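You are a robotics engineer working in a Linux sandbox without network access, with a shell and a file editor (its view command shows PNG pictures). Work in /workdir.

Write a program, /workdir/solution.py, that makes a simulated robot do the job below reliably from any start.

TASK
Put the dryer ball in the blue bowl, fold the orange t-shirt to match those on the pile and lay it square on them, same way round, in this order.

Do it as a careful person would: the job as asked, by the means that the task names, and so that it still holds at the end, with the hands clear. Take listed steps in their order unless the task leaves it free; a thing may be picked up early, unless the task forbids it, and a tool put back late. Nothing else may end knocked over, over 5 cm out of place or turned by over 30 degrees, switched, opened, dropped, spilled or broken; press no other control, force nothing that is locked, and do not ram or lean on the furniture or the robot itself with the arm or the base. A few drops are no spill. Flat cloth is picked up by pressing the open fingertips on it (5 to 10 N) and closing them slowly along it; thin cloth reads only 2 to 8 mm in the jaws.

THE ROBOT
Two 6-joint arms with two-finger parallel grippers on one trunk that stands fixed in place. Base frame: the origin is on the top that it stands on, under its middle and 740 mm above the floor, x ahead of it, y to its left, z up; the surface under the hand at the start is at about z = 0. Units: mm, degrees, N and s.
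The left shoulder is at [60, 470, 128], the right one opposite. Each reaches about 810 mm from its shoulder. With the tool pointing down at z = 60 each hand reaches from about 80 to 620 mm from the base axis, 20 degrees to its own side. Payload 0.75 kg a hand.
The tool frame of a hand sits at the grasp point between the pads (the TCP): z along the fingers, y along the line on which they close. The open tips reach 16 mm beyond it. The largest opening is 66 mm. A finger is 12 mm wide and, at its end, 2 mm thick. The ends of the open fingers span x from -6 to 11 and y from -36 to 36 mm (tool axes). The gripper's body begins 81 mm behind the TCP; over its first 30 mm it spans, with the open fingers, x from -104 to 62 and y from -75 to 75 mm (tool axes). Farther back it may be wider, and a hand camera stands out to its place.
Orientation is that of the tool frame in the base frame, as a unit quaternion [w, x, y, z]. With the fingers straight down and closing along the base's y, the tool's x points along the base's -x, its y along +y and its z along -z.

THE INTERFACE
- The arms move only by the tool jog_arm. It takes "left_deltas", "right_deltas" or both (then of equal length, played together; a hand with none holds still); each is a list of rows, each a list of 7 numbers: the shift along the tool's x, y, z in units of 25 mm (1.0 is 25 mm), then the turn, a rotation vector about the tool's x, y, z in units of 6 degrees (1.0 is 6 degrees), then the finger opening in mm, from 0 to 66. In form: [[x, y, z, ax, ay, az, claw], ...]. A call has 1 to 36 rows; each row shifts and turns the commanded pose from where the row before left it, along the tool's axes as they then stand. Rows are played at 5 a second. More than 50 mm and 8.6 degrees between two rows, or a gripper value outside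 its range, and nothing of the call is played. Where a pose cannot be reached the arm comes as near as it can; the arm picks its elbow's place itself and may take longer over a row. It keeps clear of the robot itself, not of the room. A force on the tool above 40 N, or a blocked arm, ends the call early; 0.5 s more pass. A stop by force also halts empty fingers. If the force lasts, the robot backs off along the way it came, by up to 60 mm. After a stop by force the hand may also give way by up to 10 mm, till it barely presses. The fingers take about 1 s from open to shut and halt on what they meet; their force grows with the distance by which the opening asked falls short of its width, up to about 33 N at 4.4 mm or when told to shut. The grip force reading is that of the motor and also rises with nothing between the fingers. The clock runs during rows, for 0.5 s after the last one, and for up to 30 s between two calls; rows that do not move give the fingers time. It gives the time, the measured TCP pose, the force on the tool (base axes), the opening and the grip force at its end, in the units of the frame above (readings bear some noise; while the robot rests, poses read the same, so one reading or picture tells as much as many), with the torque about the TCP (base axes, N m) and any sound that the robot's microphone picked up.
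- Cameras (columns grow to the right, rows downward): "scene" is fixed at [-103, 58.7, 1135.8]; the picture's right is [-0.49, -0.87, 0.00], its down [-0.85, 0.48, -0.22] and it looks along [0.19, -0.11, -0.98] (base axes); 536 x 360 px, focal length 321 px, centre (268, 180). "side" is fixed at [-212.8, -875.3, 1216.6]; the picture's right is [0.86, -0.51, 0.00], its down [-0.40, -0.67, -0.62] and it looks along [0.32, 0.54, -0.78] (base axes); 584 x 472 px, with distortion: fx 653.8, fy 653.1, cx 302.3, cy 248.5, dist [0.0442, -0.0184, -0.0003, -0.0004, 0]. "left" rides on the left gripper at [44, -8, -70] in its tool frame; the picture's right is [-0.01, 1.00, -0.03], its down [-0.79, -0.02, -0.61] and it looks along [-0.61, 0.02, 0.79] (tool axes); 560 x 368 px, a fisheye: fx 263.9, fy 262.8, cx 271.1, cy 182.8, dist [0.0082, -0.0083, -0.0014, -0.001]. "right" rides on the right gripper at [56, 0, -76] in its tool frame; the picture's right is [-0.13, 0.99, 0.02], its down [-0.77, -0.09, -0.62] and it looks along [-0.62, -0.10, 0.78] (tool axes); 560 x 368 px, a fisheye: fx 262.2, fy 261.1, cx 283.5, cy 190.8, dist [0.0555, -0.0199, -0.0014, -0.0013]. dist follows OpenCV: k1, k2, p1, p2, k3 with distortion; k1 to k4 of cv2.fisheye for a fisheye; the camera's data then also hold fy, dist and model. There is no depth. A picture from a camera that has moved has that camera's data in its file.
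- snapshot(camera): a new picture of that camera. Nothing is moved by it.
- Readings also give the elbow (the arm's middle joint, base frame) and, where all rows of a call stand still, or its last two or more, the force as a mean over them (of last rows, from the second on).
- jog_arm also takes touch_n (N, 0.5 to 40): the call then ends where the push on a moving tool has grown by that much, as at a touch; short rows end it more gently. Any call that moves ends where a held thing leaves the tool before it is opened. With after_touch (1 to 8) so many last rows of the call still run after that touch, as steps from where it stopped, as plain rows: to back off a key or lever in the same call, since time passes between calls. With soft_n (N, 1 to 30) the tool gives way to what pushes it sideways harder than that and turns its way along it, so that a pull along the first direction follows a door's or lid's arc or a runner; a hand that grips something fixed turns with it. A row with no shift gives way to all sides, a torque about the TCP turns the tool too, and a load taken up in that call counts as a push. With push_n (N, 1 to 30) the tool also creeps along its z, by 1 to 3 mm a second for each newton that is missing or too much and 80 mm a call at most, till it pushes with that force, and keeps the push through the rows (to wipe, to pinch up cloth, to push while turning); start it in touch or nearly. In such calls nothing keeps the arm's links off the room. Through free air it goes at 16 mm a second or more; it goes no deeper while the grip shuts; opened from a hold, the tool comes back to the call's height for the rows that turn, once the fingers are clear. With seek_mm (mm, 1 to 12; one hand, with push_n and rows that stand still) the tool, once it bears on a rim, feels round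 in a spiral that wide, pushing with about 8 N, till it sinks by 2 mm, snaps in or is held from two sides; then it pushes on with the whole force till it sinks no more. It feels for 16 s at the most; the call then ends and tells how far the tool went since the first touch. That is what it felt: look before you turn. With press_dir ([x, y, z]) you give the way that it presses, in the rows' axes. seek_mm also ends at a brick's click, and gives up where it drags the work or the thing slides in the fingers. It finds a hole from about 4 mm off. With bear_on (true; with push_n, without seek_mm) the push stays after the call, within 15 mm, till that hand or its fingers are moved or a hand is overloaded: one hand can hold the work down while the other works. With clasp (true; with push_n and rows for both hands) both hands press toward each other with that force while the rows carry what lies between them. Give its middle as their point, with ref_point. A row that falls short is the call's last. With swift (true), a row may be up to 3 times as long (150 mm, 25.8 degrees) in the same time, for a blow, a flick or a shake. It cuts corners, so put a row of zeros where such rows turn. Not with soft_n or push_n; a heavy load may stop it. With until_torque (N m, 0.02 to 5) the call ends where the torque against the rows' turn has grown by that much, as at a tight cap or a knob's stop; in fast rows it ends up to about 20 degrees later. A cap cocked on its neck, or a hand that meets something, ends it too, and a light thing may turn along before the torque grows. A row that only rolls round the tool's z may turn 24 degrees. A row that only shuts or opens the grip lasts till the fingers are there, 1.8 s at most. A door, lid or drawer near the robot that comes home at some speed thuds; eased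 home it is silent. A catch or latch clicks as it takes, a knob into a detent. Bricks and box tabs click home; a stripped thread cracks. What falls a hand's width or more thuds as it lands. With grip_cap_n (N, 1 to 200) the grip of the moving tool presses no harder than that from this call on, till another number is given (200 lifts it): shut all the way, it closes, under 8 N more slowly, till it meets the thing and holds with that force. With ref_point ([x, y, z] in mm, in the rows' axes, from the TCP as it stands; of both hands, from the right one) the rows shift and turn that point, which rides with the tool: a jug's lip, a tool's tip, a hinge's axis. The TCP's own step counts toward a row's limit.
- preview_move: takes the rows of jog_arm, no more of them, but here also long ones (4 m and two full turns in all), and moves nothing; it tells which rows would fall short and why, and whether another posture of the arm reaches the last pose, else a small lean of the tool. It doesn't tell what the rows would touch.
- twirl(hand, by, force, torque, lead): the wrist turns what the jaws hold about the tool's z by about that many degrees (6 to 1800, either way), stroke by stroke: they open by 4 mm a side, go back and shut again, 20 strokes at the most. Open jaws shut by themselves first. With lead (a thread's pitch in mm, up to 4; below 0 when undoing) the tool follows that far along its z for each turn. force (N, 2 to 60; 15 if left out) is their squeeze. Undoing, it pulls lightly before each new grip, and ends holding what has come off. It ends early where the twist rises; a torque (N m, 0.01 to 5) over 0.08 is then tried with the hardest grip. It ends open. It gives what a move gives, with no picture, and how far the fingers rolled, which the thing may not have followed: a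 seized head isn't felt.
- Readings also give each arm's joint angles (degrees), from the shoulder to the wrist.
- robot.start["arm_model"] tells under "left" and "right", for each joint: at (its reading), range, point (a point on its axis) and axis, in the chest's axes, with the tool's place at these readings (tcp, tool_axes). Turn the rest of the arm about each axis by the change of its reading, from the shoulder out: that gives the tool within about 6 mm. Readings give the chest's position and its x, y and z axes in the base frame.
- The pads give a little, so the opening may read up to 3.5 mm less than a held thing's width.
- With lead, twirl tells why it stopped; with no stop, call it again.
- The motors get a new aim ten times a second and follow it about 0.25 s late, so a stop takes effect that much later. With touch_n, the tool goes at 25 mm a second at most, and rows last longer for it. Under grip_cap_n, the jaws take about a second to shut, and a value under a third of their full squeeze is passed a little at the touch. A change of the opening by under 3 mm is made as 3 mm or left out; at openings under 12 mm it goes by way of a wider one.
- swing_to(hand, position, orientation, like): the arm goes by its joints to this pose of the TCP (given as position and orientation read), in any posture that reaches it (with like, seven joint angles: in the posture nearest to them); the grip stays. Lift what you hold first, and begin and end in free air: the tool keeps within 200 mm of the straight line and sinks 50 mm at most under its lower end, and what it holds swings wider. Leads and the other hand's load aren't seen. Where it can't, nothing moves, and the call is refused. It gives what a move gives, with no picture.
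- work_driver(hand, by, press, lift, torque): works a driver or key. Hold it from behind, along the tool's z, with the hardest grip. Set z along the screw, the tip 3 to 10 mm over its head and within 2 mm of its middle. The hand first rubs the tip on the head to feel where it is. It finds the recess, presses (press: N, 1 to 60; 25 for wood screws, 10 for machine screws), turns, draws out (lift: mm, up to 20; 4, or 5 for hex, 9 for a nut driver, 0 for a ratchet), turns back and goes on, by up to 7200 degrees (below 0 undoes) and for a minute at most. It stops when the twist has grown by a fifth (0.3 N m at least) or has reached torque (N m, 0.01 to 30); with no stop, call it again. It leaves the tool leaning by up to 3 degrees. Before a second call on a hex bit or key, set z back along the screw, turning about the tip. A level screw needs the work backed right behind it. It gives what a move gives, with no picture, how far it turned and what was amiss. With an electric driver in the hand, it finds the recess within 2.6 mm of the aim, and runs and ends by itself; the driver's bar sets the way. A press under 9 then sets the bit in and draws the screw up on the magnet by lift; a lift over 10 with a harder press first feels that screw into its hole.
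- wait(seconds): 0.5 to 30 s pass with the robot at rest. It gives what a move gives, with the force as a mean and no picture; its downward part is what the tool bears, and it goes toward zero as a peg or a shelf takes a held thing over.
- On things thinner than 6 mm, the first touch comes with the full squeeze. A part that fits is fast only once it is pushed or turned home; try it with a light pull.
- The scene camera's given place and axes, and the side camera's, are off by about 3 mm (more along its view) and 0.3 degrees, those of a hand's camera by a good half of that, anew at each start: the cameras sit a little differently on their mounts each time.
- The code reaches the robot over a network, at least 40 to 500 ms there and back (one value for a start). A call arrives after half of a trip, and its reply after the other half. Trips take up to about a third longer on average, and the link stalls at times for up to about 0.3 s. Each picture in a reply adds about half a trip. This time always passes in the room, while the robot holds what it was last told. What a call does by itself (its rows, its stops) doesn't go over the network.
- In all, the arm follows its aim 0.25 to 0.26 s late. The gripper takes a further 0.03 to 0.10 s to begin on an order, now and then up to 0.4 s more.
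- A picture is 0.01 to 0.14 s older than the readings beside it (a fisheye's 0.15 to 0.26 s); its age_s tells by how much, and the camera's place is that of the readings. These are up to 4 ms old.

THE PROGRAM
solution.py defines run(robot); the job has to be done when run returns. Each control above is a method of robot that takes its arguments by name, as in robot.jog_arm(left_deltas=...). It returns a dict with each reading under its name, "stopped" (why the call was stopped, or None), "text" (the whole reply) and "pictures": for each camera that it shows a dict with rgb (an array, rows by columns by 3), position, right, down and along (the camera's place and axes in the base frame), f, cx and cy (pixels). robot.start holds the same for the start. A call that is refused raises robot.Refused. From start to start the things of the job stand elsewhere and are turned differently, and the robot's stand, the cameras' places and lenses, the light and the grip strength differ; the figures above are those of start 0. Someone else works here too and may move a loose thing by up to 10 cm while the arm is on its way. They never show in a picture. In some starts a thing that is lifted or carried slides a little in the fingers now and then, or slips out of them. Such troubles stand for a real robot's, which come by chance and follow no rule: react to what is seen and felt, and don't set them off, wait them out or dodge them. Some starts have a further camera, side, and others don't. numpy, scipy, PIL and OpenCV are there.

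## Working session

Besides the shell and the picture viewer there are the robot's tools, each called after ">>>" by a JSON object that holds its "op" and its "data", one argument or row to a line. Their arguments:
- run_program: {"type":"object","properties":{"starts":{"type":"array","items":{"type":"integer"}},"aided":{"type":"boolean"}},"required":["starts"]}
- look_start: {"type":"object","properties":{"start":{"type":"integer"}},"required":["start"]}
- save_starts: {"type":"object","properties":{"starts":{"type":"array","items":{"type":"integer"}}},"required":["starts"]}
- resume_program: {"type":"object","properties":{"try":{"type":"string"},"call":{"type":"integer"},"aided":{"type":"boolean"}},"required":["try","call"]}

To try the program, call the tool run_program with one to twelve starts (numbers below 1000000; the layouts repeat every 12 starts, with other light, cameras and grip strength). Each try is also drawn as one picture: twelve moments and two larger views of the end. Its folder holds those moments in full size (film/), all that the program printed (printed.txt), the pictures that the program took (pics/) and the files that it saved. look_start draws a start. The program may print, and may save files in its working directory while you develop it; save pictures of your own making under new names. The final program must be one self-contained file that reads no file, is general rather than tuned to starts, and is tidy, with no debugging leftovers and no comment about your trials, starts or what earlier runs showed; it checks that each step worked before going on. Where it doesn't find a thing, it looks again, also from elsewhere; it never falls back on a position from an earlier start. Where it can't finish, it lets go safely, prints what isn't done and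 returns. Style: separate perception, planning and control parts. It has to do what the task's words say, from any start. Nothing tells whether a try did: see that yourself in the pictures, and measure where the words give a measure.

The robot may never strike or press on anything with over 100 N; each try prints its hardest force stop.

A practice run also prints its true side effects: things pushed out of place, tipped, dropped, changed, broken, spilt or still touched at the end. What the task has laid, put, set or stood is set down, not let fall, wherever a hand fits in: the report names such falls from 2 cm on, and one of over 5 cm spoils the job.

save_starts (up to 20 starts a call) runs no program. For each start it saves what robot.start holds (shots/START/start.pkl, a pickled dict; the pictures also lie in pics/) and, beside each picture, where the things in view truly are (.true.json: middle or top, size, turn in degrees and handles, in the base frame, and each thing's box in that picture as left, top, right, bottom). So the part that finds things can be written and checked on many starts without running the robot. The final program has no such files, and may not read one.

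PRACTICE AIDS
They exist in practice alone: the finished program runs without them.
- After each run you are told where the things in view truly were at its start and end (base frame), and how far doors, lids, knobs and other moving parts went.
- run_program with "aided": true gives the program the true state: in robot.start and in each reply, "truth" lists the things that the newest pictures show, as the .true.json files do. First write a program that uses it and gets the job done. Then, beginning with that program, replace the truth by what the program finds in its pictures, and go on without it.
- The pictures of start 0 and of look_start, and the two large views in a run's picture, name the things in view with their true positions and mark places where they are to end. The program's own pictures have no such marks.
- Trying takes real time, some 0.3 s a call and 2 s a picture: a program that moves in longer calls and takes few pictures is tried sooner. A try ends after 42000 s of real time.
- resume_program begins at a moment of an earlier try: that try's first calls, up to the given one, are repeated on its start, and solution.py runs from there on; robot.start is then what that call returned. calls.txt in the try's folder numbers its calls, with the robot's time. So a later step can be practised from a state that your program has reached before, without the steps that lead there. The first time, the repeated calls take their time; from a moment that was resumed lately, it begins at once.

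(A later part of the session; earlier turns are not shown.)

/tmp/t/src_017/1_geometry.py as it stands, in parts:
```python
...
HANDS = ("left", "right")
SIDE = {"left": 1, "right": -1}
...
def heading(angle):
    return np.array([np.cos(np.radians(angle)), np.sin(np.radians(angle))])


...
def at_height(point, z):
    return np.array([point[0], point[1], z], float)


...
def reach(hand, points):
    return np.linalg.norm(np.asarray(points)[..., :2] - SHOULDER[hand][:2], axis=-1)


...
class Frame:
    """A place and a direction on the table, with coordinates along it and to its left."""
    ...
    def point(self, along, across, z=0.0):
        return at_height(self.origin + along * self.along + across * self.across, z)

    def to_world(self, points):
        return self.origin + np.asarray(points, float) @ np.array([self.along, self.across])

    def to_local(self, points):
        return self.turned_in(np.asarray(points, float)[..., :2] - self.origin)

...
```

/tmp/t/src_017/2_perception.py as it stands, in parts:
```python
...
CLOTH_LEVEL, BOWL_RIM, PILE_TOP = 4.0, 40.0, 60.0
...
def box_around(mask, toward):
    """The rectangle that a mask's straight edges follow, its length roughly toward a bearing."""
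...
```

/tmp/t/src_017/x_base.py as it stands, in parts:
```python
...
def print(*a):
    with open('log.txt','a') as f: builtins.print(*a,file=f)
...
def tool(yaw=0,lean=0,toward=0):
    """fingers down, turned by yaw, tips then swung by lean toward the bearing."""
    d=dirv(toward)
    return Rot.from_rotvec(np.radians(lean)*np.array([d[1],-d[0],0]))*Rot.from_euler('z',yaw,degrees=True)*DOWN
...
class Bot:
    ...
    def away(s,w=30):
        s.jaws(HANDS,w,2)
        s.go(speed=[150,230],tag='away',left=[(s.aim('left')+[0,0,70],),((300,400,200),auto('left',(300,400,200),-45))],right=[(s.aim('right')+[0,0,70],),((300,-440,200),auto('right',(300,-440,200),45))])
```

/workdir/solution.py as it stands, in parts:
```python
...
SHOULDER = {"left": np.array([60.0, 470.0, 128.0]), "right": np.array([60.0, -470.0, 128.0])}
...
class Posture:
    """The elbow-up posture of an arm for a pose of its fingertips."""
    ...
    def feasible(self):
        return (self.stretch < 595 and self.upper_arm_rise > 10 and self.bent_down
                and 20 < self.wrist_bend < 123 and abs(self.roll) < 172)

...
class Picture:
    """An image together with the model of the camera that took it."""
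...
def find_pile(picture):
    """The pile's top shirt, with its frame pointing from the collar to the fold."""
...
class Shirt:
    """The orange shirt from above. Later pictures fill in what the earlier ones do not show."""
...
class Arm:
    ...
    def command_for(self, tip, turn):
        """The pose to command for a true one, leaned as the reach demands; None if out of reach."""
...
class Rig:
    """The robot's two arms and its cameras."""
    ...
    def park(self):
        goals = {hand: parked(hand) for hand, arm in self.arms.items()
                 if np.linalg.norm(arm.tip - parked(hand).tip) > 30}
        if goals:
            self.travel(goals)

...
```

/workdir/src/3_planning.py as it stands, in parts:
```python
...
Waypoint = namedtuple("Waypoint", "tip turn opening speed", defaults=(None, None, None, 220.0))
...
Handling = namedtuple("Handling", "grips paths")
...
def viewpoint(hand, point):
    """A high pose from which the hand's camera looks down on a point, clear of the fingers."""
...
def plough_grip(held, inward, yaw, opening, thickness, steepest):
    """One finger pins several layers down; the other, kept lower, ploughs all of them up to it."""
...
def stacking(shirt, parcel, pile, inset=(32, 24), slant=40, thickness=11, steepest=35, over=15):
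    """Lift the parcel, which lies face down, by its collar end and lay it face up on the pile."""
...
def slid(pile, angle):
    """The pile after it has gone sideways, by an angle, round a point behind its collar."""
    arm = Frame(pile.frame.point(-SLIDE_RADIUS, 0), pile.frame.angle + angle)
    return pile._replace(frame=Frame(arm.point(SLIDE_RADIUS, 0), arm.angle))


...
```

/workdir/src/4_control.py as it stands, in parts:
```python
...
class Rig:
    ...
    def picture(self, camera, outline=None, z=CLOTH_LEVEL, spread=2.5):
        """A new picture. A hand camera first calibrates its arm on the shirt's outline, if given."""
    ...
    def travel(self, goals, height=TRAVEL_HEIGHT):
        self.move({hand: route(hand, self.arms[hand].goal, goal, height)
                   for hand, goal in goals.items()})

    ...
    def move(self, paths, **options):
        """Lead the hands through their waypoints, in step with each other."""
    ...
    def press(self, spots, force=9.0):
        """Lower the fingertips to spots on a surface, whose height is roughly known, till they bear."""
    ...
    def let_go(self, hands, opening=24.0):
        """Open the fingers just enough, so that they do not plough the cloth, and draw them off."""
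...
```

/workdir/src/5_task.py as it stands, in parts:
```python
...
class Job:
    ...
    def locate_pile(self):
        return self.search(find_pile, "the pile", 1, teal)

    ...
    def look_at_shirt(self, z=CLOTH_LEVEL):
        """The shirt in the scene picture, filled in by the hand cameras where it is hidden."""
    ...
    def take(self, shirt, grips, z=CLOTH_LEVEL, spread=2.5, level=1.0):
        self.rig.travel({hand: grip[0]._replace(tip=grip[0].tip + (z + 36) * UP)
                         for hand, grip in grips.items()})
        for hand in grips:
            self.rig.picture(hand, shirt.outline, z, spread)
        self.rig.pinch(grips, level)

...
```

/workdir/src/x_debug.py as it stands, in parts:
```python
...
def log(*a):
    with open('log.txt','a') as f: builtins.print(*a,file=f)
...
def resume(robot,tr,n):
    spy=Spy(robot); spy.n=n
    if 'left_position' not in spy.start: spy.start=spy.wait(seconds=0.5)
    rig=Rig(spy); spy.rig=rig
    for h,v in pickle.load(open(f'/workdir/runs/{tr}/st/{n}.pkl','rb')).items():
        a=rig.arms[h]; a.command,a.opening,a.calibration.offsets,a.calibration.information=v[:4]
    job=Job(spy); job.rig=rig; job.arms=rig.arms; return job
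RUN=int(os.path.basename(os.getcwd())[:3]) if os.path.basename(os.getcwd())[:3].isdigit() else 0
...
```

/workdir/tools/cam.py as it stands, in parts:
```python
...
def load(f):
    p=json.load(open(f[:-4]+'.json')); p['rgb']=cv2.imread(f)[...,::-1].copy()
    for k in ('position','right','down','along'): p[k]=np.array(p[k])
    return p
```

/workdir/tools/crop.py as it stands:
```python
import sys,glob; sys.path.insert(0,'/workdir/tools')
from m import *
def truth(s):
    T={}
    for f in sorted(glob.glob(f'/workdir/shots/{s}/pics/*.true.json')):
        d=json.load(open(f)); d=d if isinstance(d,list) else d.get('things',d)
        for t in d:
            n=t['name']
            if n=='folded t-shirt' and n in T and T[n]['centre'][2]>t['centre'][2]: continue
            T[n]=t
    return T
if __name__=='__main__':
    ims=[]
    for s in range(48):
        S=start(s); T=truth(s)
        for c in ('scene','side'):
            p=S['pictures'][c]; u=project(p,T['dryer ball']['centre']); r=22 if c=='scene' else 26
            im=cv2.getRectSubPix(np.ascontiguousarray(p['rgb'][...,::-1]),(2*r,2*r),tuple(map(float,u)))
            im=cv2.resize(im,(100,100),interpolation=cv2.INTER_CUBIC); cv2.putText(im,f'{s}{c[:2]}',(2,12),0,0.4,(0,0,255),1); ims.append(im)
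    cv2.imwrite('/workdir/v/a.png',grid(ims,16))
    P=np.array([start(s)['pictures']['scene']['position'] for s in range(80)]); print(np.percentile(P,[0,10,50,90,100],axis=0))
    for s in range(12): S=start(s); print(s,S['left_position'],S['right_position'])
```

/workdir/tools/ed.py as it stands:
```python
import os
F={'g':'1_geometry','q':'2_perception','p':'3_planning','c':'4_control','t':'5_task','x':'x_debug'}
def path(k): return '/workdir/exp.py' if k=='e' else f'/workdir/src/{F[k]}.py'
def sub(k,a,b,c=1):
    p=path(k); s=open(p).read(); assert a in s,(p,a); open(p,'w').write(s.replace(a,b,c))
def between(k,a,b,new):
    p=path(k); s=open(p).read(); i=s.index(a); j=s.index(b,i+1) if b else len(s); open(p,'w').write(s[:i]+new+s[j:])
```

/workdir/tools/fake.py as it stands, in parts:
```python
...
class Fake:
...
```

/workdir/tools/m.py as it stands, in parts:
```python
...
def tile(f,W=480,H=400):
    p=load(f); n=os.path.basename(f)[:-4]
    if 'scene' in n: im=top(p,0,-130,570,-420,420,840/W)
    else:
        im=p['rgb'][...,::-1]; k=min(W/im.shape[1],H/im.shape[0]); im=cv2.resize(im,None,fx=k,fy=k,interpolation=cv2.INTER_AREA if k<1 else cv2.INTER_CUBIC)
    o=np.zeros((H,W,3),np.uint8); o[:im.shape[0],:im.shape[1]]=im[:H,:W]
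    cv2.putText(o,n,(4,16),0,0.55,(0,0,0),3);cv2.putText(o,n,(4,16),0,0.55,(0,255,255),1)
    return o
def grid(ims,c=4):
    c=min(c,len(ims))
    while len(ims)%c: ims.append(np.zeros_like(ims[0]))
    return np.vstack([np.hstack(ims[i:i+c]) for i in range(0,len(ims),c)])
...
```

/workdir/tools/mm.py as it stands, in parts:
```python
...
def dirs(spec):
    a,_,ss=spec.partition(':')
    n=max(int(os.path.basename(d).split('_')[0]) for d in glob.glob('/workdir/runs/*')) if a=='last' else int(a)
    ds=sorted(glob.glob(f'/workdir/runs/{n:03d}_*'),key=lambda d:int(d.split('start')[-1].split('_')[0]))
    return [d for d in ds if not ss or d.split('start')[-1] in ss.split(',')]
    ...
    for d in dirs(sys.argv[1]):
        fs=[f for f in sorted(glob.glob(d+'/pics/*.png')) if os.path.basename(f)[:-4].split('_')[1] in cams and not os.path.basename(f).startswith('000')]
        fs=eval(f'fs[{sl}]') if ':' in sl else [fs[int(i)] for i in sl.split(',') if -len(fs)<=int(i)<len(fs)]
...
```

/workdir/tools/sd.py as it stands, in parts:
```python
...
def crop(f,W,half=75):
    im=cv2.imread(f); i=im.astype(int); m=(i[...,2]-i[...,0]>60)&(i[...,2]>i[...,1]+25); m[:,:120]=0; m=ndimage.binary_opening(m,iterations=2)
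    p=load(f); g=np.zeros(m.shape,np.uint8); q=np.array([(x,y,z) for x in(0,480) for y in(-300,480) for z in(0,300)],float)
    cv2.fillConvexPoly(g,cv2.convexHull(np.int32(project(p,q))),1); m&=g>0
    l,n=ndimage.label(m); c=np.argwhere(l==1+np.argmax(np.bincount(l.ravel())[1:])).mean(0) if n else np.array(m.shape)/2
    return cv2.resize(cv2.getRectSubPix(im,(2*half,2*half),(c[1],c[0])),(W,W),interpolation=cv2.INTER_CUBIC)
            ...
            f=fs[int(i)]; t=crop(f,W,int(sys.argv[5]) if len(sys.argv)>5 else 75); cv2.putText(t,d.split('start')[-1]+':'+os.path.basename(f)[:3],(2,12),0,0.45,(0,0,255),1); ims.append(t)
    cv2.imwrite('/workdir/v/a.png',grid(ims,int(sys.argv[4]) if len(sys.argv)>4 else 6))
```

```bash
cd /workdir && for r in 019 020 021; do tail -n +5 runs/${r}_start210/log.txt | grep -v '^  File\|^    \|Traceback\|cal ' | cut -c1-200; done; cat > tools/rr.py <<'E'
"""rr.py runs cams indices W: the same pictures of several runs, one row a run"""
from mm import *
ims=[];W=int(sys.argv[4]);idx=sys.argv[3].split(',')
for r in sys.argv[1].split(','):
    for d in dirs(r):
        fs=[f for f in sorted(glob.glob(d+'/pics/*.png')) if os.path.basename(f)[:-4].split('_')[1] in sys.argv[2].split(',')]
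        for i in idx:
            t=tile(fs[int(i)],W,W*2//3) if -len(fs)<=int(i)<len(fs) else np.zeros((W*2//3,W,3),np.uint8)
            cv2.putText(t,os.path.basename(d),(4,34),0,0.5,(0,0,255),1); ims.append(t)
cv2.imwrite('/workdir/v/a.png',grid(ims,int(sys.argv[5]) if len(sys.argv)>5 else len(idx)))
E
cd tools; rm -f ../v/a.png; python3 rr.py 20,21 left,right -4,-3,-2,-1 420; cp ../v/a.png /tmp/t/1.png; python3 - <<'E'
from sd import *
a=cv2.imread('/tmp/t/1.png'); r=[]
for n in '20','21':
    d=dirs(n)[0]; r.append(crop(sorted(glob.glob(d+'/pics/*side.png'))[-1],280,60))
cv2.imwrite('/workdir/v/a.png',np.hstack([a,np.vstack(r)]))
E
```

```text
(0, (30, 20), 4, 54, 11, 20, 6)
left [426.9  64.4] [367.9  65.3   0. ]
right [421.5 -73.7] [362.5 -72.8   0. ]
[118 272s/5] go/take l[445 108 57] e[45 44 4] F[ 3 17 3] w52.9 L11 | r[ 436 -116 56] e[ 41 -43 3] F[ 2 -17 3] w53.6 L11
[121 274s/9] pinch/press l[445 108 55] e[52 49 57] F[ 4 20 4] w52.9 L10 | r[ 436 -116 54] e[ 47 -49 56] F[ 1 -20 2] w53.6 L12
   !! ['right hand out of reach, approached as far as the arm can: row 1 (row 1: the arm would meet the other arm; short by 7.0 mm and 0.0 degrees)']
<run_path>.Setback: a move was cut short (out of reach)

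(45, (30, 30), 4, 54, 11, 20, 6)
left [418.2  74.2] [375.8  33.1   0. ]
right [413.  -85.3] [372. -43.   0.]
[118 271s/5] go/take l[411 63 59] e[12 8 6] F[0 4 3] w54.0 L12 | r[405 -75 57] e[10 -9 4] F[ 0 -3 3] w53.6 L12
[121 275s/24] pinch/press l[412 60 7] e[20 10 10] F[2 5 6] w54.0 L12 | r[405 -74 7] e[ 16 -13 9] F[ 3 -5 15] w53.3 L12
[122 276s/42] pinch/press l[413 59 6] e[20 10 13] F[ 1 7 10] w54.0 L13
[123 279s/90] take/pinch l[400 41 3] e[32 15 16] F[ 6 5 13] w4.0 L21 | r[378 -38 7] e[12 -1 14] F[-1 -6 14] w5.0 L21
[126 285s/154] run/go l[258 34 255] e[ 2 0 -11] F[ 2 -1 -5] w3.2 L35 | r[255 -40 251] e[ 1 1 -11] F[ 1 1 -5] w5.0 L34
   truth 130 [[264, -3, 244], [268, 24, 216], [254, -59, 158], [269, 43, 149]] neck [314.0, 11.0, 245.0] open 0.1 top 263.0 box [[223, 89], [208, -96], [259, -85], [280, 81]]
<run_path>.Setback: the right hand cannot reach [445. 234. 263.]

(80, (32, 30), 4, 50, 12, 20, 6)
left [402.6  87.5] [392.2  33.6   0. ]
right [394.5 -93.5] [385.8 -39.3   0. ]
[118 271s/5] go/take l[398 61 58] e[ 1 -2 5] F[ 0 -1 2] w50.0 L14 | r[390 -69 58] e[0 1 5] F[0 2 3] w49.7 L12
[121 275s/16] pinch/press l[398 62 6] e[ 1 -4 9] F[ 2 0 13] w50.0 L14 | r[391 -68 7] e[0 2 8] F[ 0 0 11] w50.0 L12
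[122 278s/60] take/pinch l[402 33 6] e[11 -2 14] F[ 4 0 14] w7.2 L23 | r[396 -41 5] e[10 -1 12] F[ 4 0 12] w8.6 L21
[125 285s/183] run/go l[263 35 273] e[ 2 -1 -9] F[ 1 -2 -2] w6.5 L36 | r[259 -36 266] e[ 0 1 -11] F[ 0 1 -4] w7.6 L34
   truth 129 [[272, -8, 253], [267, 39, 244], [260, -53, 199], [249, 44, 182]] neck [310.0, 13.0, 258.0] open 0.09 top 290.0 box [[233, -82], [276, -84], [301, 89], [256, 101]]
<run_path>.Setback: the right hand cannot reach [445. 238. 277.]
```

View /workdir/v/a.png

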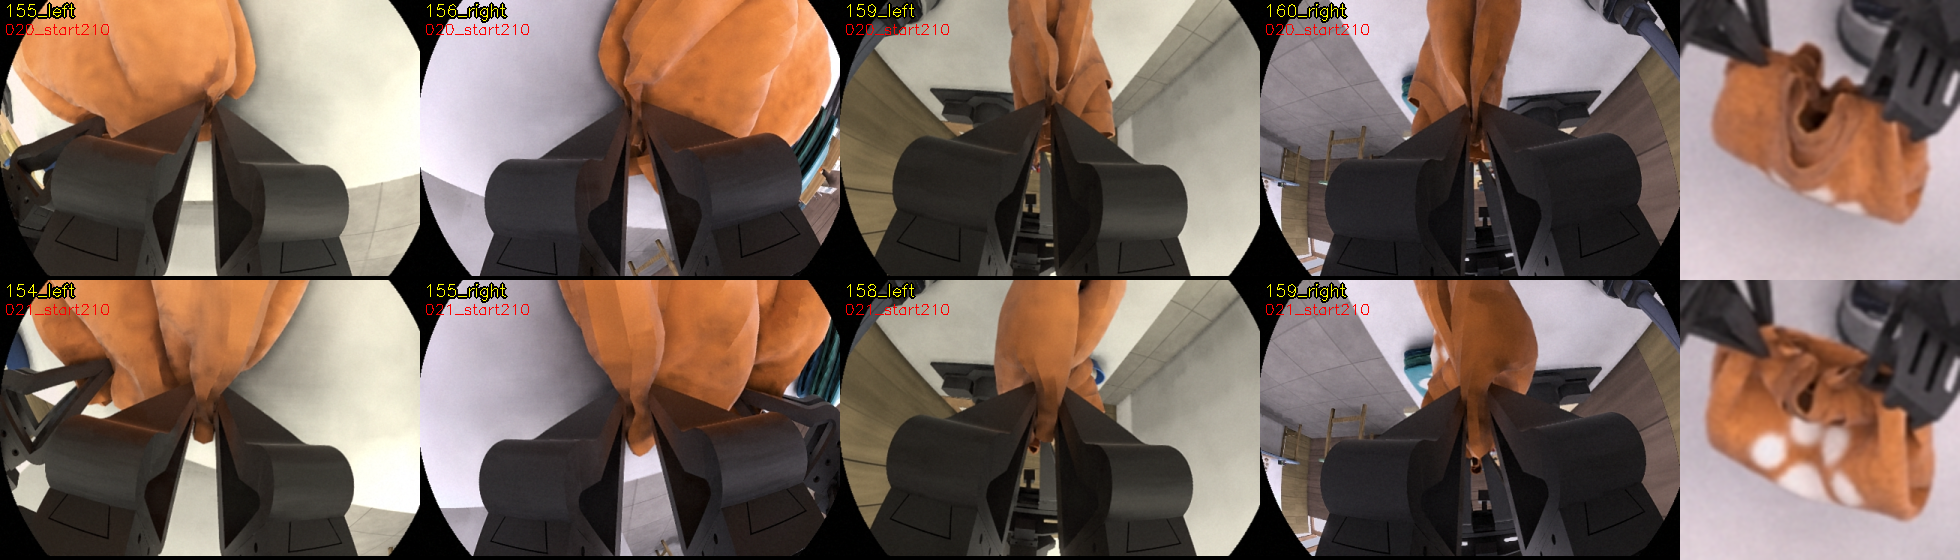

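```bash
cd /workdir
cat > /tmp/t/e4.py <<'E'
import sys; sys.path.insert(0,'/workdir/tools')
from ed import *
between('p','def plough_grip','def stretching','''def plough_grip(edge, inward, yaw, opening, thickness):
    """One finger pins several layers down; the other, kept lower, ploughs their edge up to it."""
    least_tilt = np.degrees(np.arcsin(thickness / opening))
    held = edge + (np.sqrt(opening**2 - thickness**2) - 4) * heading(inward)
    grip = []
    for share in np.linspace(0, 1, 9):
        width, tilt = opening * (1 - share), least_tilt + 8 * share**2
        back, up = heading(tilt) * width / 2
        tip = at_height(held + (min(24 * share, 6) - back) * heading(inward), up)
        grip.append(Waypoint(tip, tool(yaw, tilt, inward), width))
    return grip


''')
between('p','def corner_grips','def drawing_in','''def side_grips(shirt, box, inset, opening, thickness):
    """Grips on both sides of a box, near the end from which its frame points away."""
    along, across = box.frame.to_local(shirt.outline.points).T
    level, grips = inset - box.length / 2, {}
    for hand in HANDS:
        side = SIDE[hand] * np.sign(box.frame.across[1])
        edge = box.frame.to_world((level, side * (side * across[np.abs(along - level) < 8]).max()))
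        inward = box.frame.angle - 90 * side
        grips[hand] = plough_grip(edge, inward, inward + 90 * SIDE[hand], opening, thickness)
    return grips


def rolled(hand, ahead, roll, lean):
    """A hand that points inward from its side of a bearing, rolled over about its fingers."""
    inward = ahead - 90 * SIDE[hand]
    return tool(ahead - roll * SIDE[hand], lean, inward)


''')
between('p','def stacking','def slid(','''def stacking(shirt, parcel, pile, inset=36, opening=38, over=15, taut=10, lean=55, roll=170):
    """Lift the parcel, which lies face down, by its collar end and lay it face up on the pile."""
    grips, paths = side_grips(shirt, parcel, inset, opening, 10), {}
    hang = parcel.length - inset
    high = PILE_TOP + hang + 35
    for hand, grip in grips.items():
        across = taut * SIDE[hand] - parcel.frame.to_local(grip[-1].tip)[1]
        fold = Frame(parcel.frame.point(parcel.length / 2, -across), parcel.frame.angle + 180)
        paths[hand] = [Waypoint(fold.point(ahead * hang, 0, z), rolled(hand, fold.angle, turned, leaned), speed=140)
                       for ahead, z, turned, leaned in ((0.8, 0.55 * hang, 45, 45), (0.3, hang, 85, lean),
                                                        (0.3, high, 90, lean))]
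        fold = Frame(pile.frame.point(parcel.length / 2, across), pile.frame.angle)
        paths[hand].append(Waypoint(fold.point(over, 0, high), rolled(hand, fold.angle, 90, lean), speed=140))
        tilt = np.interp(reach(hand, fold.point(-hang, 0)), (100, 250), (0, 45))
        for back, up in ((0, 1.1), (0.06, 0.95), (0.35, 0.78), (0.68, 0.5), (0.92, 0.22), (1, 0.1)):
            tip = fold.point(over - back * hang, 0, PILE_TOP + 4 + up * hang)
            turn = rolled(hand, fold.angle, 90 + (roll - 90) * back, lean + back * (tilt - lean))
            paths[hand].append(Waypoint(tip, turn, speed=110 if back else 20))
        paths[hand].append(Waypoint(fold.point(-hang, 0, PILE_TOP + 18), speed=50))
    return Handling(grips, paths)


''')
E
python3 /tmp/t/e4.py; cat > exp.py <<'E'

def run(robot):
    try: go(robot)
    except Exception as e: log('FAIL',traceback.format_exc()); print('FAIL',repr(e)[:90])
def go(robot):
    j=resume(robot,'017_start210',115); rig=j.rig
    sh=j.look_at_shirt(12); parcel=box_around(sh.mask,180); pile=j.locate_pile()
    V={22:dict(over=0)}[RUN]; log(V)
    H=stacking(sh,parcel,pile,**V)
    j.take(sh,H.grips,12,4)
    rig.move({h:p[:5] for h,p in H.paths.items()}); rig.picture('side'); rig.picture('scene')
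    rig.move({h:p[5:] for h,p in H.paths.items()}); rig.picture('left'); rig.picture('right'); rig.picture('side'); rig.let_go(HANDS)
    sh=j.look_at_shirt(75); log('final',box_around(sh.mask,pile.frame.angle)); rig.picture('side')
    rig.travel({'left':viewpoint('left',pile.frame.origin)}); rig.picture('left')
E
./mk
```

```text
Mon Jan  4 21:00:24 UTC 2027
```

>>> {"op": "resume_program", "data": {
  "try": "017_start210",
  "call": 115,
  "aided": true
}}

```text
start 210: the program ran to its end; ended at 278 s after 7 calls; force stops 0; side effects: tee pile was pushed out of place; child tee is still touched; picture: runs/022_start210/film.png
truly, at the start (base frame, mm): dryer ball middle [23.0, 187.0, 17.0], turned -88.0 degrees; blue bowl top [365.0, -310.0, -6.0], turned 94.0 degrees; orange t-shirt middle [180.0, -134.0, 11.0], its own corners (two of the hem, then the upper outer ends) [[211.0, -162.0, -7.0], [232.0, -150.0, -8.0], [219.0, -46.0, -9.0], [226.0, -264.0, -8.0]], the middle of its top edge [155.0, -177.0, -8.0], 28% lying open; enamel bowl middle [365.0, -310.0, 11.0], turned 94.0 degrees; folded t-shirt middle [312.0, 358.0, 42.0], turned 102.0 degrees; folded t-shirt middle [307.0, 350.0, 21.0], turned 103.0 degrees; folded t-shirt middle [311.0, 355.0, 0.0], turned 100.0 degrees
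truly, at the end (base frame, mm): dryer ball middle [368.0, -307.0, 21.0], turned -128.0 degrees; blue bowl top [365.0, -310.0, -6.0], turned 94.0 degrees; orange t-shirt middle [313.0, 3.0, 4.0], its own corners (two of the hem, then the upper outer ends) [[407.0, -14.0, -4.0], [389.0, 27.0, -2.0], [329.0, -51.0, 1.0], [328.0, 43.0, 9.0]], the middle of its top edge [420.0, 2.0, 7.0], 22% lying open; folded t-shirt middle [312.0, 275.0, 21.0], turned 91.0 degrees; folded t-shirt middle [317.0, 282.0, 0.0], turned 89.0 degrees; folded t-shirt middle [319.0, 284.0, 42.0], turned 90.0 degrees; enamel bowl middle [365.0, -310.0, 11.0], turned 94.0 degrees
FAIL Setback('the right hand cannot reach [431. 214. 281.]')
```

```bash
cd /workdir && cat > /tmp/t/r.py <<'E'
import sys; sys.path[:0]=['/workdir','/workdir/tools']
import solution as S, numpy as np
for z in (80,160,240,280):
    print(z,[(lean,to,max([r for r in range(400,820,4) if S.Posture('right',S.at_height(S.SHOULDER['right'][:2]+r*S.heading(61),z),S.tool(90,lean,to)).feasible()],default=0)) for to in(90,61) for lean in (40,55,65,75,85)])
E
python3 /tmp/t/r.py; sed -i 's/V={22:dict(over=0)}/j.slide_pile(pile,-7); pile=j.locate_pile(); V={23:dict(over=8)}/' exp.py; ./mk
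```

```text
80 [(40, 90, 700), (55, 90, 736), (65, 90, 756), (75, 90, 768), (85, 90, 768), (40, 61, 720), (55, 61, 764), (65, 61, 0), (75, 61, 0), (85, 61, 0)]
160 [(40, 90, 676), (55, 90, 720), (65, 90, 744), (75, 90, 760), (85, 90, 768), (40, 61, 700), (55, 61, 748), (65, 61, 776), (75, 61, 0), (85, 61, 0)]
240 [(40, 90, 640), (55, 90, 692), (65, 90, 720), (75, 90, 744), (85, 90, 756), (40, 61, 664), (55, 61, 720), (65, 61, 752), (75, 61, 0), (85, 61, 0)]
280 [(40, 90, 620), (55, 90, 672), (65, 90, 704), (75, 90, 728), (85, 90, 748), (40, 61, 640), (55, 61, 700), (65, 61, 736), (75, 61, 764), (85, 61, 0)]
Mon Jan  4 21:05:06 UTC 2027
```

```bash
cd /workdir && cat > /tmp/t/r.py <<'E'
import sys; sys.path[:0]=['/workdir','/workdir/tools']
from crop import *
from fake import Fake
import solution as S, pickle
S.log=lambda *a:0
p=S.Picture(load('/workdir/runs/017_start210/pics/144_scene.png')); sh=S.Shirt([p],12); pile=S.slid(S.find_pile(p),-7); print(pile)
rig=S.Rig(Fake(0,[])); rig.park()
H=S.stacking(sh,S.box_around(sh.mask,180),pile,over=8)
for h in S.HANDS:
    for w in H.paths[h]:
        c=rig.arms[h].command_for(w.tip,w.turn); P=c and S.Posture(h,*c)
        print(h,w.tip,c and (int(np.degrees((c[1]*w.turn.inv()).magnitude())),int(P.roll),int(P.wrist_bend)))
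E
python3 /tmp/t/r.py
```

```text
Box(frame=F([317.2 235.5],-6.0), length=np.float64(212.99394372421088), width=np.float64(175.23878028809602))
left [354.2  56.8 102.2] (0, 40, 41)
left [261.3  58.2 185.8] (0, 79, 37)
left [261.3  58.2 280.8] (0, 62, 48)
left [441.7 282.4 280.8] (0, 94, 92)
left [441.7 282.4 268.4] (0, 96, 90)
left [430.6 283.6 240.5] (0, 105, 87)
left [377.  289.2 208.9] (0, 133, 82)
left [316.  295.6 156.9] (0, 166, 74)
left [271.6 300.2 104.9] (0, -167, 66)
left [256.9 301.8  82.6] (0, -157, 63)Traceback (most recent call last):
  File "/tmp/t/r.py", line 11, in <module>
    c=rig.arms[h].command_for(w.tip,w.turn); P=c and S.Posture(h,*c)
  File "/workdir/solution.py", line 928, in command_for
    command = self.calibration.corrected(tip, swung(lean, outward) * turn, -1)
                                              ~~~~~~~~~~~~~~~~~~~~~^~~~~~
  File "scipy/spatial/transform/_rotation.pyx", line 2691, in scipy.spatial.transform._rotation.Rotation.__mul__
  File "<stringsource>", line 415, in View.MemoryView.memoryview.__getitem__
  File "<stringsource>", line 750, in View.MemoryView.memview_slice
  File "<stringsource>", line 818, in View.MemoryView.slice_memviewslice
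  File "<stringsource>", line 1253, in View.MemoryView._err_dim
IndexError: Index out of bounds (axis 0)
```

```bash
cd /workdir && cat > /tmp/t/e5.py <<'E'
import sys; sys.path.insert(0,'/workdir/tools')
from ed import *
sub('p','''        tilt = np.interp(reach(hand, fold.point(-hang, 0)), (100, 250), (0, 45))
''','''        end = fold.point(-hang, 0, PILE_TOP + 18)
        tilt = np.interp(reach(hand, end), (100, 250), (0, 38))
        roll = max(angle for angle in range(90, 161, 5) if angle == 90 or
                   0 < SIDE[hand] * Posture(hand, end, rolled(hand, fold.angle, angle, tilt)).roll < 166)
''')
sub('p','Waypoint(fold.point(-hang, 0, PILE_TOP + 18), speed=50)','Waypoint(end, turn, speed=50)')
sub('p',', lean=55, roll=170',', lean=55')
E
python3 /tmp/t/e5.py; ./mk; python3 /tmp/t/r.py | tail -16
```

```text
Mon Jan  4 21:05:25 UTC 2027
left [377.  289.2 208.9] (0, 121, 81)
left [316.  295.6 156.9] (0, 140, 73)
left [271.6 300.2 104.9] (0, 156, 63)
left [256.9 301.8  82.6] (0, 162, 59)
left [248.9 302.6  78. ] (0, 163, 58)
right [352.3 -62.6 102.2] (0, -40, 39)
right [259.4 -61.1 185.8] (0, -78, 35)
right [259.4 -61.1 280.8] (0, -60, 46)
right [429.2 163.7 280.8] (15, -51, 42)
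right [429.2 163.7 268.4] (14, -49, 43)
right [418.1 164.8 240.5] (10, -50, 44)
right [364.5 170.4 208.9] (1, -55, 54)
right [303.5 176.8 156.9] (0, -71, 50)
right [259.2 181.5 104.9] (0, -83, 45)
right [244.4 183.   82.6] (0, -87, 43)
right [236.5 183.9  78. ] (0, -86, 42)
```

>>> {"op": "resume_program", "data": {
  "try": "017_start210",
  "call": 115,
  "aided": true
}}

```text
start 210: the program ran to its end; ended at 322 s after 25 calls; force stops 0; side effects: tee pile was pushed out of place; picture: runs/023_start210/film.png
truly, at the start (base frame, mm): dryer ball middle [23.0, 187.0, 17.0], turned -88.0 degrees; blue bowl top [365.0, -310.0, -6.0], turned 94.0 degrees; orange t-shirt middle [180.0, -134.0, 11.0], its own corners (two of the hem, then the upper outer ends) [[211.0, -162.0, -7.0], [232.0, -150.0, -8.0], [219.0, -46.0, -9.0], [226.0, -264.0, -8.0]], the middle of its top edge [155.0, -177.0, -8.0], 28% lying open; enamel bowl middle [365.0, -310.0, 11.0], turned 94.0 degrees; folded t-shirt middle [312.0, 358.0, 42.0], turned 102.0 degrees; folded t-shirt middle [307.0, 350.0, 21.0], turned 103.0 degrees; folded t-shirt middle [311.0, 355.0, 0.0], turned 100.0 degrees
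truly, at the end (base frame, mm): dryer ball middle [368.0, -307.0, 21.0], turned -128.0 degrees; blue bowl top [365.0, -310.0, -6.0], turned 94.0 degrees; orange t-shirt middle [330.0, 240.0, 68.0], its own corners (two of the hem, then the upper outer ends) [[231.0, 226.0, 67.0], [261.0, 281.0, 64.0], [319.0, 195.0, 63.0], [344.0, 268.0, 57.0]], the middle of its top edge [232.0, 254.0, 73.0], 27% lying open; enamel bowl middle [365.0, -310.0, 11.0], turned 94.0 degrees; folded t-shirt middle [313.0, 252.0, 42.0], turned 88.0 degrees; folded t-shirt middle [311.0, 244.0, 21.0], turned 86.0 degrees; folded t-shirt middle [317.0, 250.0, 0.0], turned 83.0 degrees
```

```bash
cd /workdir && cat > tools/lg <<'E'
#!/bin/sh
# lg run_start [tail lines]
grep -v '^  File\|^    \|Traceback\|cal \|/park' /workdir/runs/$1/log.txt | tail -n ${2:-20} | cut -c1-${3:-180}
E
chmod +x tools/lg; tools/lg 023_start210 12; cd tools; rm -f ../v/a.png; cat > fin.py <<'E'
"""fin.py runs: last three side crops + last three hand pictures"""
from sd import *
rows=[]
for n in sys.argv[1].split(','):
    d=dirs(n)[0]; s=sorted(glob.glob(d+'/pics/*side.png')); h=sorted(glob.glob(d+'/pics/*left.png')+glob.glob(d+'/pics/*right.png'))
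    rows.append(np.hstack([crop(f,280,60) for f in s[-3:]]+[cv2.resize(cv2.imread(f)[:,70:490],(320,280)) for f in h[-3:-1]]+[cv2.resize(cv2.imread(h[-1])[:240,150:410],(304,280))]))
cv2.imwrite('/workdir/v/a.png',np.vstack(rows))
E
python3 fin.py 23
```

```text
{'over': 8}
[122 285s/20] go/take l[392 68 57] e[ 0 -2 4] F[ 0 -1 2] w37.4 L17 | r[389 -77 58] e[0 1 5] F[1 0 2] w38.2 L15
[125 289s/31] pinch/press l[391 69 6] e[ 0 -3 8] F[0 2 9] w37.8 L17 | r[390 -76 7] e[1 2 8] F[ 0 -1 10] w38.5 L16
[126 292s/78] take/pinch l[396 43 6] e[ 6 -5 14] F[ 4 0 13] w6.8 L26 | r[396 -50 5] e[ 6 4 12] F[ 4 2 13] w6.8 L24
[127 299s/167] run/go l[438 285 271] e[-2 -2 3] F[ 0 -1 3] w6.5 L57 | r[430 170 268] e[-1 1 0] F[-7 -7 -2] w6.5 L69
   truth 129 [[444, 209, 268], [444, 269, 244], [438, 178, 189], [419, 273, 172]] neck [484.0, 236.0, 266.0] open 0.09 top 295.0 box [[423, 333], [407, 140], [452, 148], [466, 322]
[130 304s/245] run/go l[248 298 80] e[ 1 -4 2] F[ 6 -2 0] w6.5 L39 | r[244 183 73] e[ 6 0 -5] F[ 5 13 2] w6.5 L37
[134 308s/328] go/let_go l[247 299 79] e[ 0 -2 0] F[4 1 0] w23.8 L39 | r[241 181 69] e[ 3 -2 -9] F[ 3 10 0] w23.4 L37
[135 310s/348] go/let_go l[245 315 113] e[-3 -2 -3] F[ 1 -1 -5] w23.8 L39 | r[236 169 98] e[ -1 1 -18] F[ 5 16 -2] w23.8 L36
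   truth 137 [[231, 226, 67], [261, 281, 64], [319, 195, 63], [344, 268, 57]] neck [232.0, 254.0, 73.0] open 0.27 top 99.0 box [[213, 168], [402, 136], [420, 330], [224, 322]]
final Box(frame=F([316.5 231.7],-4.8), length=np.float64(205.35733916755095), width=np.float64(200.08198158743798))
[139 321s/361] run/go l[316 276 369] e[-1 5 -1] F[-5 2 -6] w65.5 L22
```

View /workdir/v/a.png

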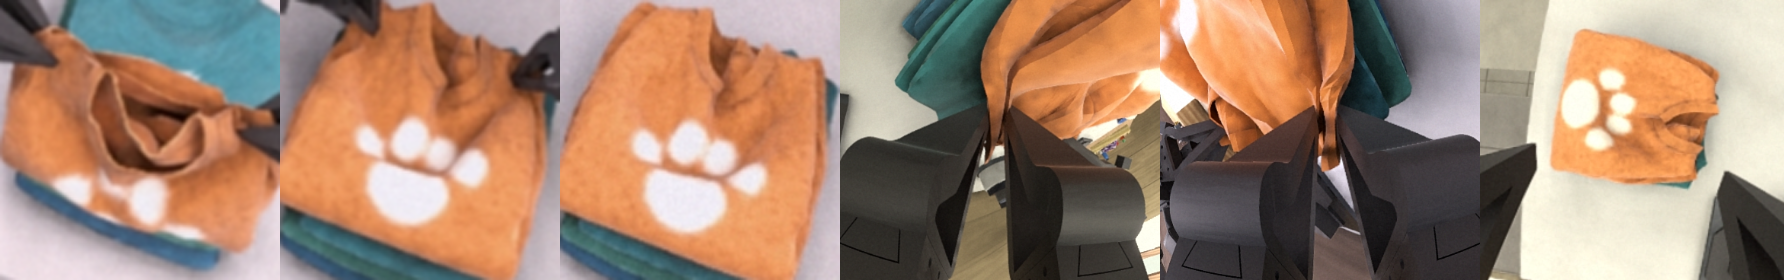

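```bash
cd /workdir
cat > exp.py <<'E'

def run(robot):
    try: go(robot)
    except Exception as e: log('FAIL',traceback.format_exc()); print('FAIL',repr(e)[:90])
def go(robot):
    j=resume(robot,'023_start210',120); rig=j.rig
    sh=j.look_at_shirt(12); parcel=box_around(sh.mask,180); pile=j.locate_pile()
    V={24:dict(over=8,taut=20),25:dict(over=8,taut=17,opening=30,inset=42)}[RUN]; log(V)
    H=stacking(sh,parcel,pile,**V)
    j.take(sh,H.grips,12,4)
    rig.move({h:p[:5] for h,p in H.paths.items()}); rig.picture('side')
    rig.move({h:p[5:] for h,p in H.paths.items()}); rig.let_go(HANDS)
    sh=j.look_at_shirt(75); log('final',box_around(sh.mask,pile.frame.angle)); rig.picture('side')
    def view():
        rig.travel({'left':viewpoint('left',pile.frame.origin),'right':Waypoint(pile.frame.point(0,-250,30),tool(-90,75,90),66)}); rig.picture('right'); rig.picture('left'); rig.park()
    if RUN==24:
        F=pile.frame
        rig.travel({h:Waypoint(F.point(80,55*SIDE[h],125),rolled(h,F.angle,0,0) if h=='left' else rolled(h,F.angle,90,45),40) for h in HANDS},140)
        rig.press({h:F.point(80,55*SIDE[h],70) for h in HANDS},8)
        rig.let_go(HANDS,40); j.look_at_shirt(75); rig.picture('side')
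    else: rig.picture('side')
    rig.travel({'left':viewpoint('left',pile.frame.origin),'right':Waypoint(pile.frame.point(0,-230,60),tool(90,30,90),66)}); rig.picture('right'); rig.picture('left')
E
./mk; grep -n 'slide_pile' runs/023_start210/log.txt | cut -c1-80
```

```text
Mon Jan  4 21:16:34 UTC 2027
5:[118 272s/6] go/slide_pile l[339 407 48] e[ 0 -3 2] F[0 0 3] w65.9 L29
6:[119 276s/12] go/slide_pile l[349 359 14] e[-4 -4 -6] F[ 0 0 -6] w65.9 L29
7:[120 280s/16] go/slide_pile l[339 497 189] e[-1 -2 -8] F[ 1 0 -4] w65.9 L2
```

>>> {"op": "resume_program", "data": {
  "try": "023_start210",
  "call": 120,
  "aided": true
}}

```text
start 210: the program ran to its end; ended at 339 s after 25 calls; force stops 0; side effects: tee pile was pushed out of place; picture: runs/024_start210/film.png
truly, at the start (base frame, mm): dryer ball middle [23.0, 187.0, 17.0], turned -88.0 degrees; blue bowl top [365.0, -310.0, -6.0], turned 94.0 degrees; orange t-shirt middle [180.0, -134.0, 11.0], its own corners (two of the hem, then the upper outer ends) [[211.0, -162.0, -7.0], [232.0, -150.0, -8.0], [219.0, -46.0, -9.0], [226.0, -264.0, -8.0]], the middle of its top edge [155.0, -177.0, -8.0], 28% lying open; enamel bowl middle [365.0, -310.0, 11.0], turned 94.0 degrees; folded t-shirt middle [312.0, 358.0, 42.0], turned 102.0 degrees; folded t-shirt middle [307.0, 350.0, 21.0], turned 103.0 degrees; folded t-shirt middle [311.0, 355.0, 0.0], turned 100.0 degrees
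truly, at the end (base frame, mm): dryer ball middle [368.0, -307.0, 21.0], turned -128.0 degrees; blue bowl top [365.0, -310.0, -6.0], turned 94.0 degrees; orange t-shirt middle [325.0, 223.0, 64.0], its own corners (two of the hem, then the upper outer ends) [[225.0, 217.0, 66.0], [258.0, 280.0, 64.0], [307.0, 179.0, 65.0], [340.0, 251.0, 57.0]], the middle of its top edge [226.0, 252.0, 58.0], 27% lying open; folded t-shirt middle [311.0, 244.0, 21.0], turned 86.0 degrees; folded t-shirt middle [313.0, 254.0, 42.0], turned 88.0 degrees; folded t-shirt middle [317.0, 250.0, 0.0], turned 83.0 degrees; enamel bowl middle [365.0, -310.0, 11.0], turned 94.0 degrees
```

>>> {"op": "resume_program", "data": {
  "try": "023_start210",
  "call": 120,
  "aided": true
}}

```text
start 210: the program ran to its end; ended at 327 s after 19 calls; force stops 0; side effects: tee pile was pushed out of place; picture: runs/025_start210/film.png
truly, at the start (base frame, mm): dryer ball middle [23.0, 187.0, 17.0], turned -88.0 degrees; blue bowl top [365.0, -310.0, -6.0], turned 94.0 degrees; orange t-shirt middle [180.0, -134.0, 11.0], its own corners (two of the hem, then the upper outer ends) [[211.0, -162.0, -7.0], [232.0, -150.0, -8.0], [219.0, -46.0, -9.0], [226.0, -264.0, -8.0]], the middle of its top edge [155.0, -177.0, -8.0], 28% lying open; enamel bowl middle [365.0, -310.0, 11.0], turned 94.0 degrees; folded t-shirt middle [312.0, 358.0, 42.0], turned 102.0 degrees; folded t-shirt middle [307.0, 350.0, 21.0], turned 103.0 degrees; folded t-shirt middle [311.0, 355.0, 0.0], turned 100.0 degrees
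truly, at the end (base frame, mm): dryer ball middle [368.0, -307.0, 21.0], turned -128.0 degrees; blue bowl top [365.0, -310.0, -6.0], turned 94.0 degrees; orange t-shirt middle [326.0, 238.0, 70.0], its own corners (two of the hem, then the upper outer ends) [[240.0, 237.0, 74.0], [258.0, 279.0, 69.0], [313.0, 187.0, 70.0], [348.0, 262.0, 57.0]], the middle of its top edge [228.0, 264.0, 58.0], 26% lying open; folded t-shirt middle [310.0, 245.0, 21.0], turned 87.0 degrees; folded t-shirt middle [317.0, 249.0, 42.0], turned 86.0 degrees; folded t-shirt middle [316.0, 251.0, 0.0], turned 84.0 degrees; enamel bowl middle [365.0, -310.0, 11.0], turned 94.0 degrees
```

```bash
cd /workdir && tools/lg 024_start210 18 | grep -v 'let_go\|press'; tools/lg 025_start210 12| grep -v 'let_go\|press'; cd tools; rm -f ../v/a.png; python3 fin.py 24,25
```

```text
   truth 122 [[403, -27, -4], [385, 40, 9], [320, -59, 3], [322, 48, 9]] neck [419.0, 7.0, -8.0] open 0.27 top 41.0 box [[212, 95], [211, -83], [409, -81], [412, 84]]
found the pile Box(frame=F([316.9 236.6],-4.3), length=np.float64(213.11405942031806), width=np.float64(175.00325730891316))
{'over': 8, 'taut': 20}
[123 286s/5] go/take l[392 69 58] e[ 0 -2 5] F[ 0 -1 2] w37.4 L17 | r[389 -77 58] e[0 1 5] F[0 1 3] w38.2 L15
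[127 293s/68] take/pinch l[396 42 6] e[ 6 -5 13] F[ 1 1 12] w9.0 L26 | r[395 -50 6] e[ 5 4 12] F[ 4 2 12] w6.5 L24
[128 300s/162] run/go l[438 291 272] e[-3 -6 4] F[ 0 -2 2] w7.6 L57 | r[427 161 266] e[-3 3 -2] F[-10 -10 -4] w6.5 L67
[130 305s/241] run/go l[247 306 80] e[-1 -5 2] F[ 7 -3 -1] w7.9 L38 | r[238 174 76] e[ 1 1 -2] F[ 4 11 2] w6.5 L37
   truth 134 [[227, 222, 66], [255, 283, 63], [310, 188, 65], [338, 261, 57]] neck [224.0, 260.0, 66.0] open 0.26 top 99.0 box [[206, 169], [393, 128], [414, 321], [225, 330]]
final Box(frame=F([310.3 227. ],-6.4), length=np.float64(202.43957091935346), width=np.float64(198.16081847272454))
[136 321s/308] run/go l[401 284 129] e[ 1 -1 4] F[ 1 -1 3] w41.0 L3 | r[393 174 122] e[ 0 -2 -3] F[ -9 -14 -1] w41.0 L48
   truth 141 [[225, 217, 66], [258, 280, 64], [307, 179, 65], [340, 251, 57]] neck [226.0, 252.0, 58.0] open 0.27 top 95.0 box [[199, 170], [391, 125], [427, 298], [231, 328]]
[143 337s/408] run/go l[316 275 369] e[-1 4 -1] F[-5 3 -5] w65.9 L22 | r[300 7 64] e[1 0 4] F[1 1 3] w65.9 L30
found the pile Box(frame=F([316.9 236.6],-4.3), length=np.float64(213.08622912032607), width=np.float64(174.85239941107776))
{'over': 8, 'taut': 17, 'opening': 30, 'inset': 42}
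[123 286s/5] go/take l[385 72 58] e[ 0 -2 5] F[ 0 -1 3] w30.2 L21 | r[383 -82 58] e[0 1 5] F[0 1 3] w31.3 L20
[127 292s/59] take/pinch l[392 53 12] e[ 7 -4 18] F[-1 4 24] w5.8 L30 | r[389 -58 6] e[ 5 5 13] F[ 4 1 12] w6.1 L28
[128 300s/150] run/go l[438 297 266] e[-3 -5 4] F[ 0 -1 2] w5.4 L57 | r[428 153 261] e[-2 1 -1] F[-5 -5 -1] w4.7 L64
[130 304s/216] run/go l[254 311 80] e[ 0 -5 2] F[ 6 -2 0] w5.0 L39 | r[245 167 77] e[ 3 1 -1] F[ 4 10 2] w5.0 L38
   truth 134 [[240, 237, 74], [258, 279, 69], [313, 187, 70], [348, 262, 57]] neck [228.0, 264.0, 58.0] open 0.26 top 101.0 box [[211, 180], [393, 132], [408, 327], [226, 327]]
final Box(frame=F([308.8 231. ],-5.3), length=np.float64(197.39690217190054), width=np.float64(202.05476787932062))
[137 325s/328] run/go l[315 274 369] e[-2 3 -1] F[-5 2 -5] w65.9 L22 | r[301 8 66] e[2 1 6] F[1 1 3] w65.9 L30
```

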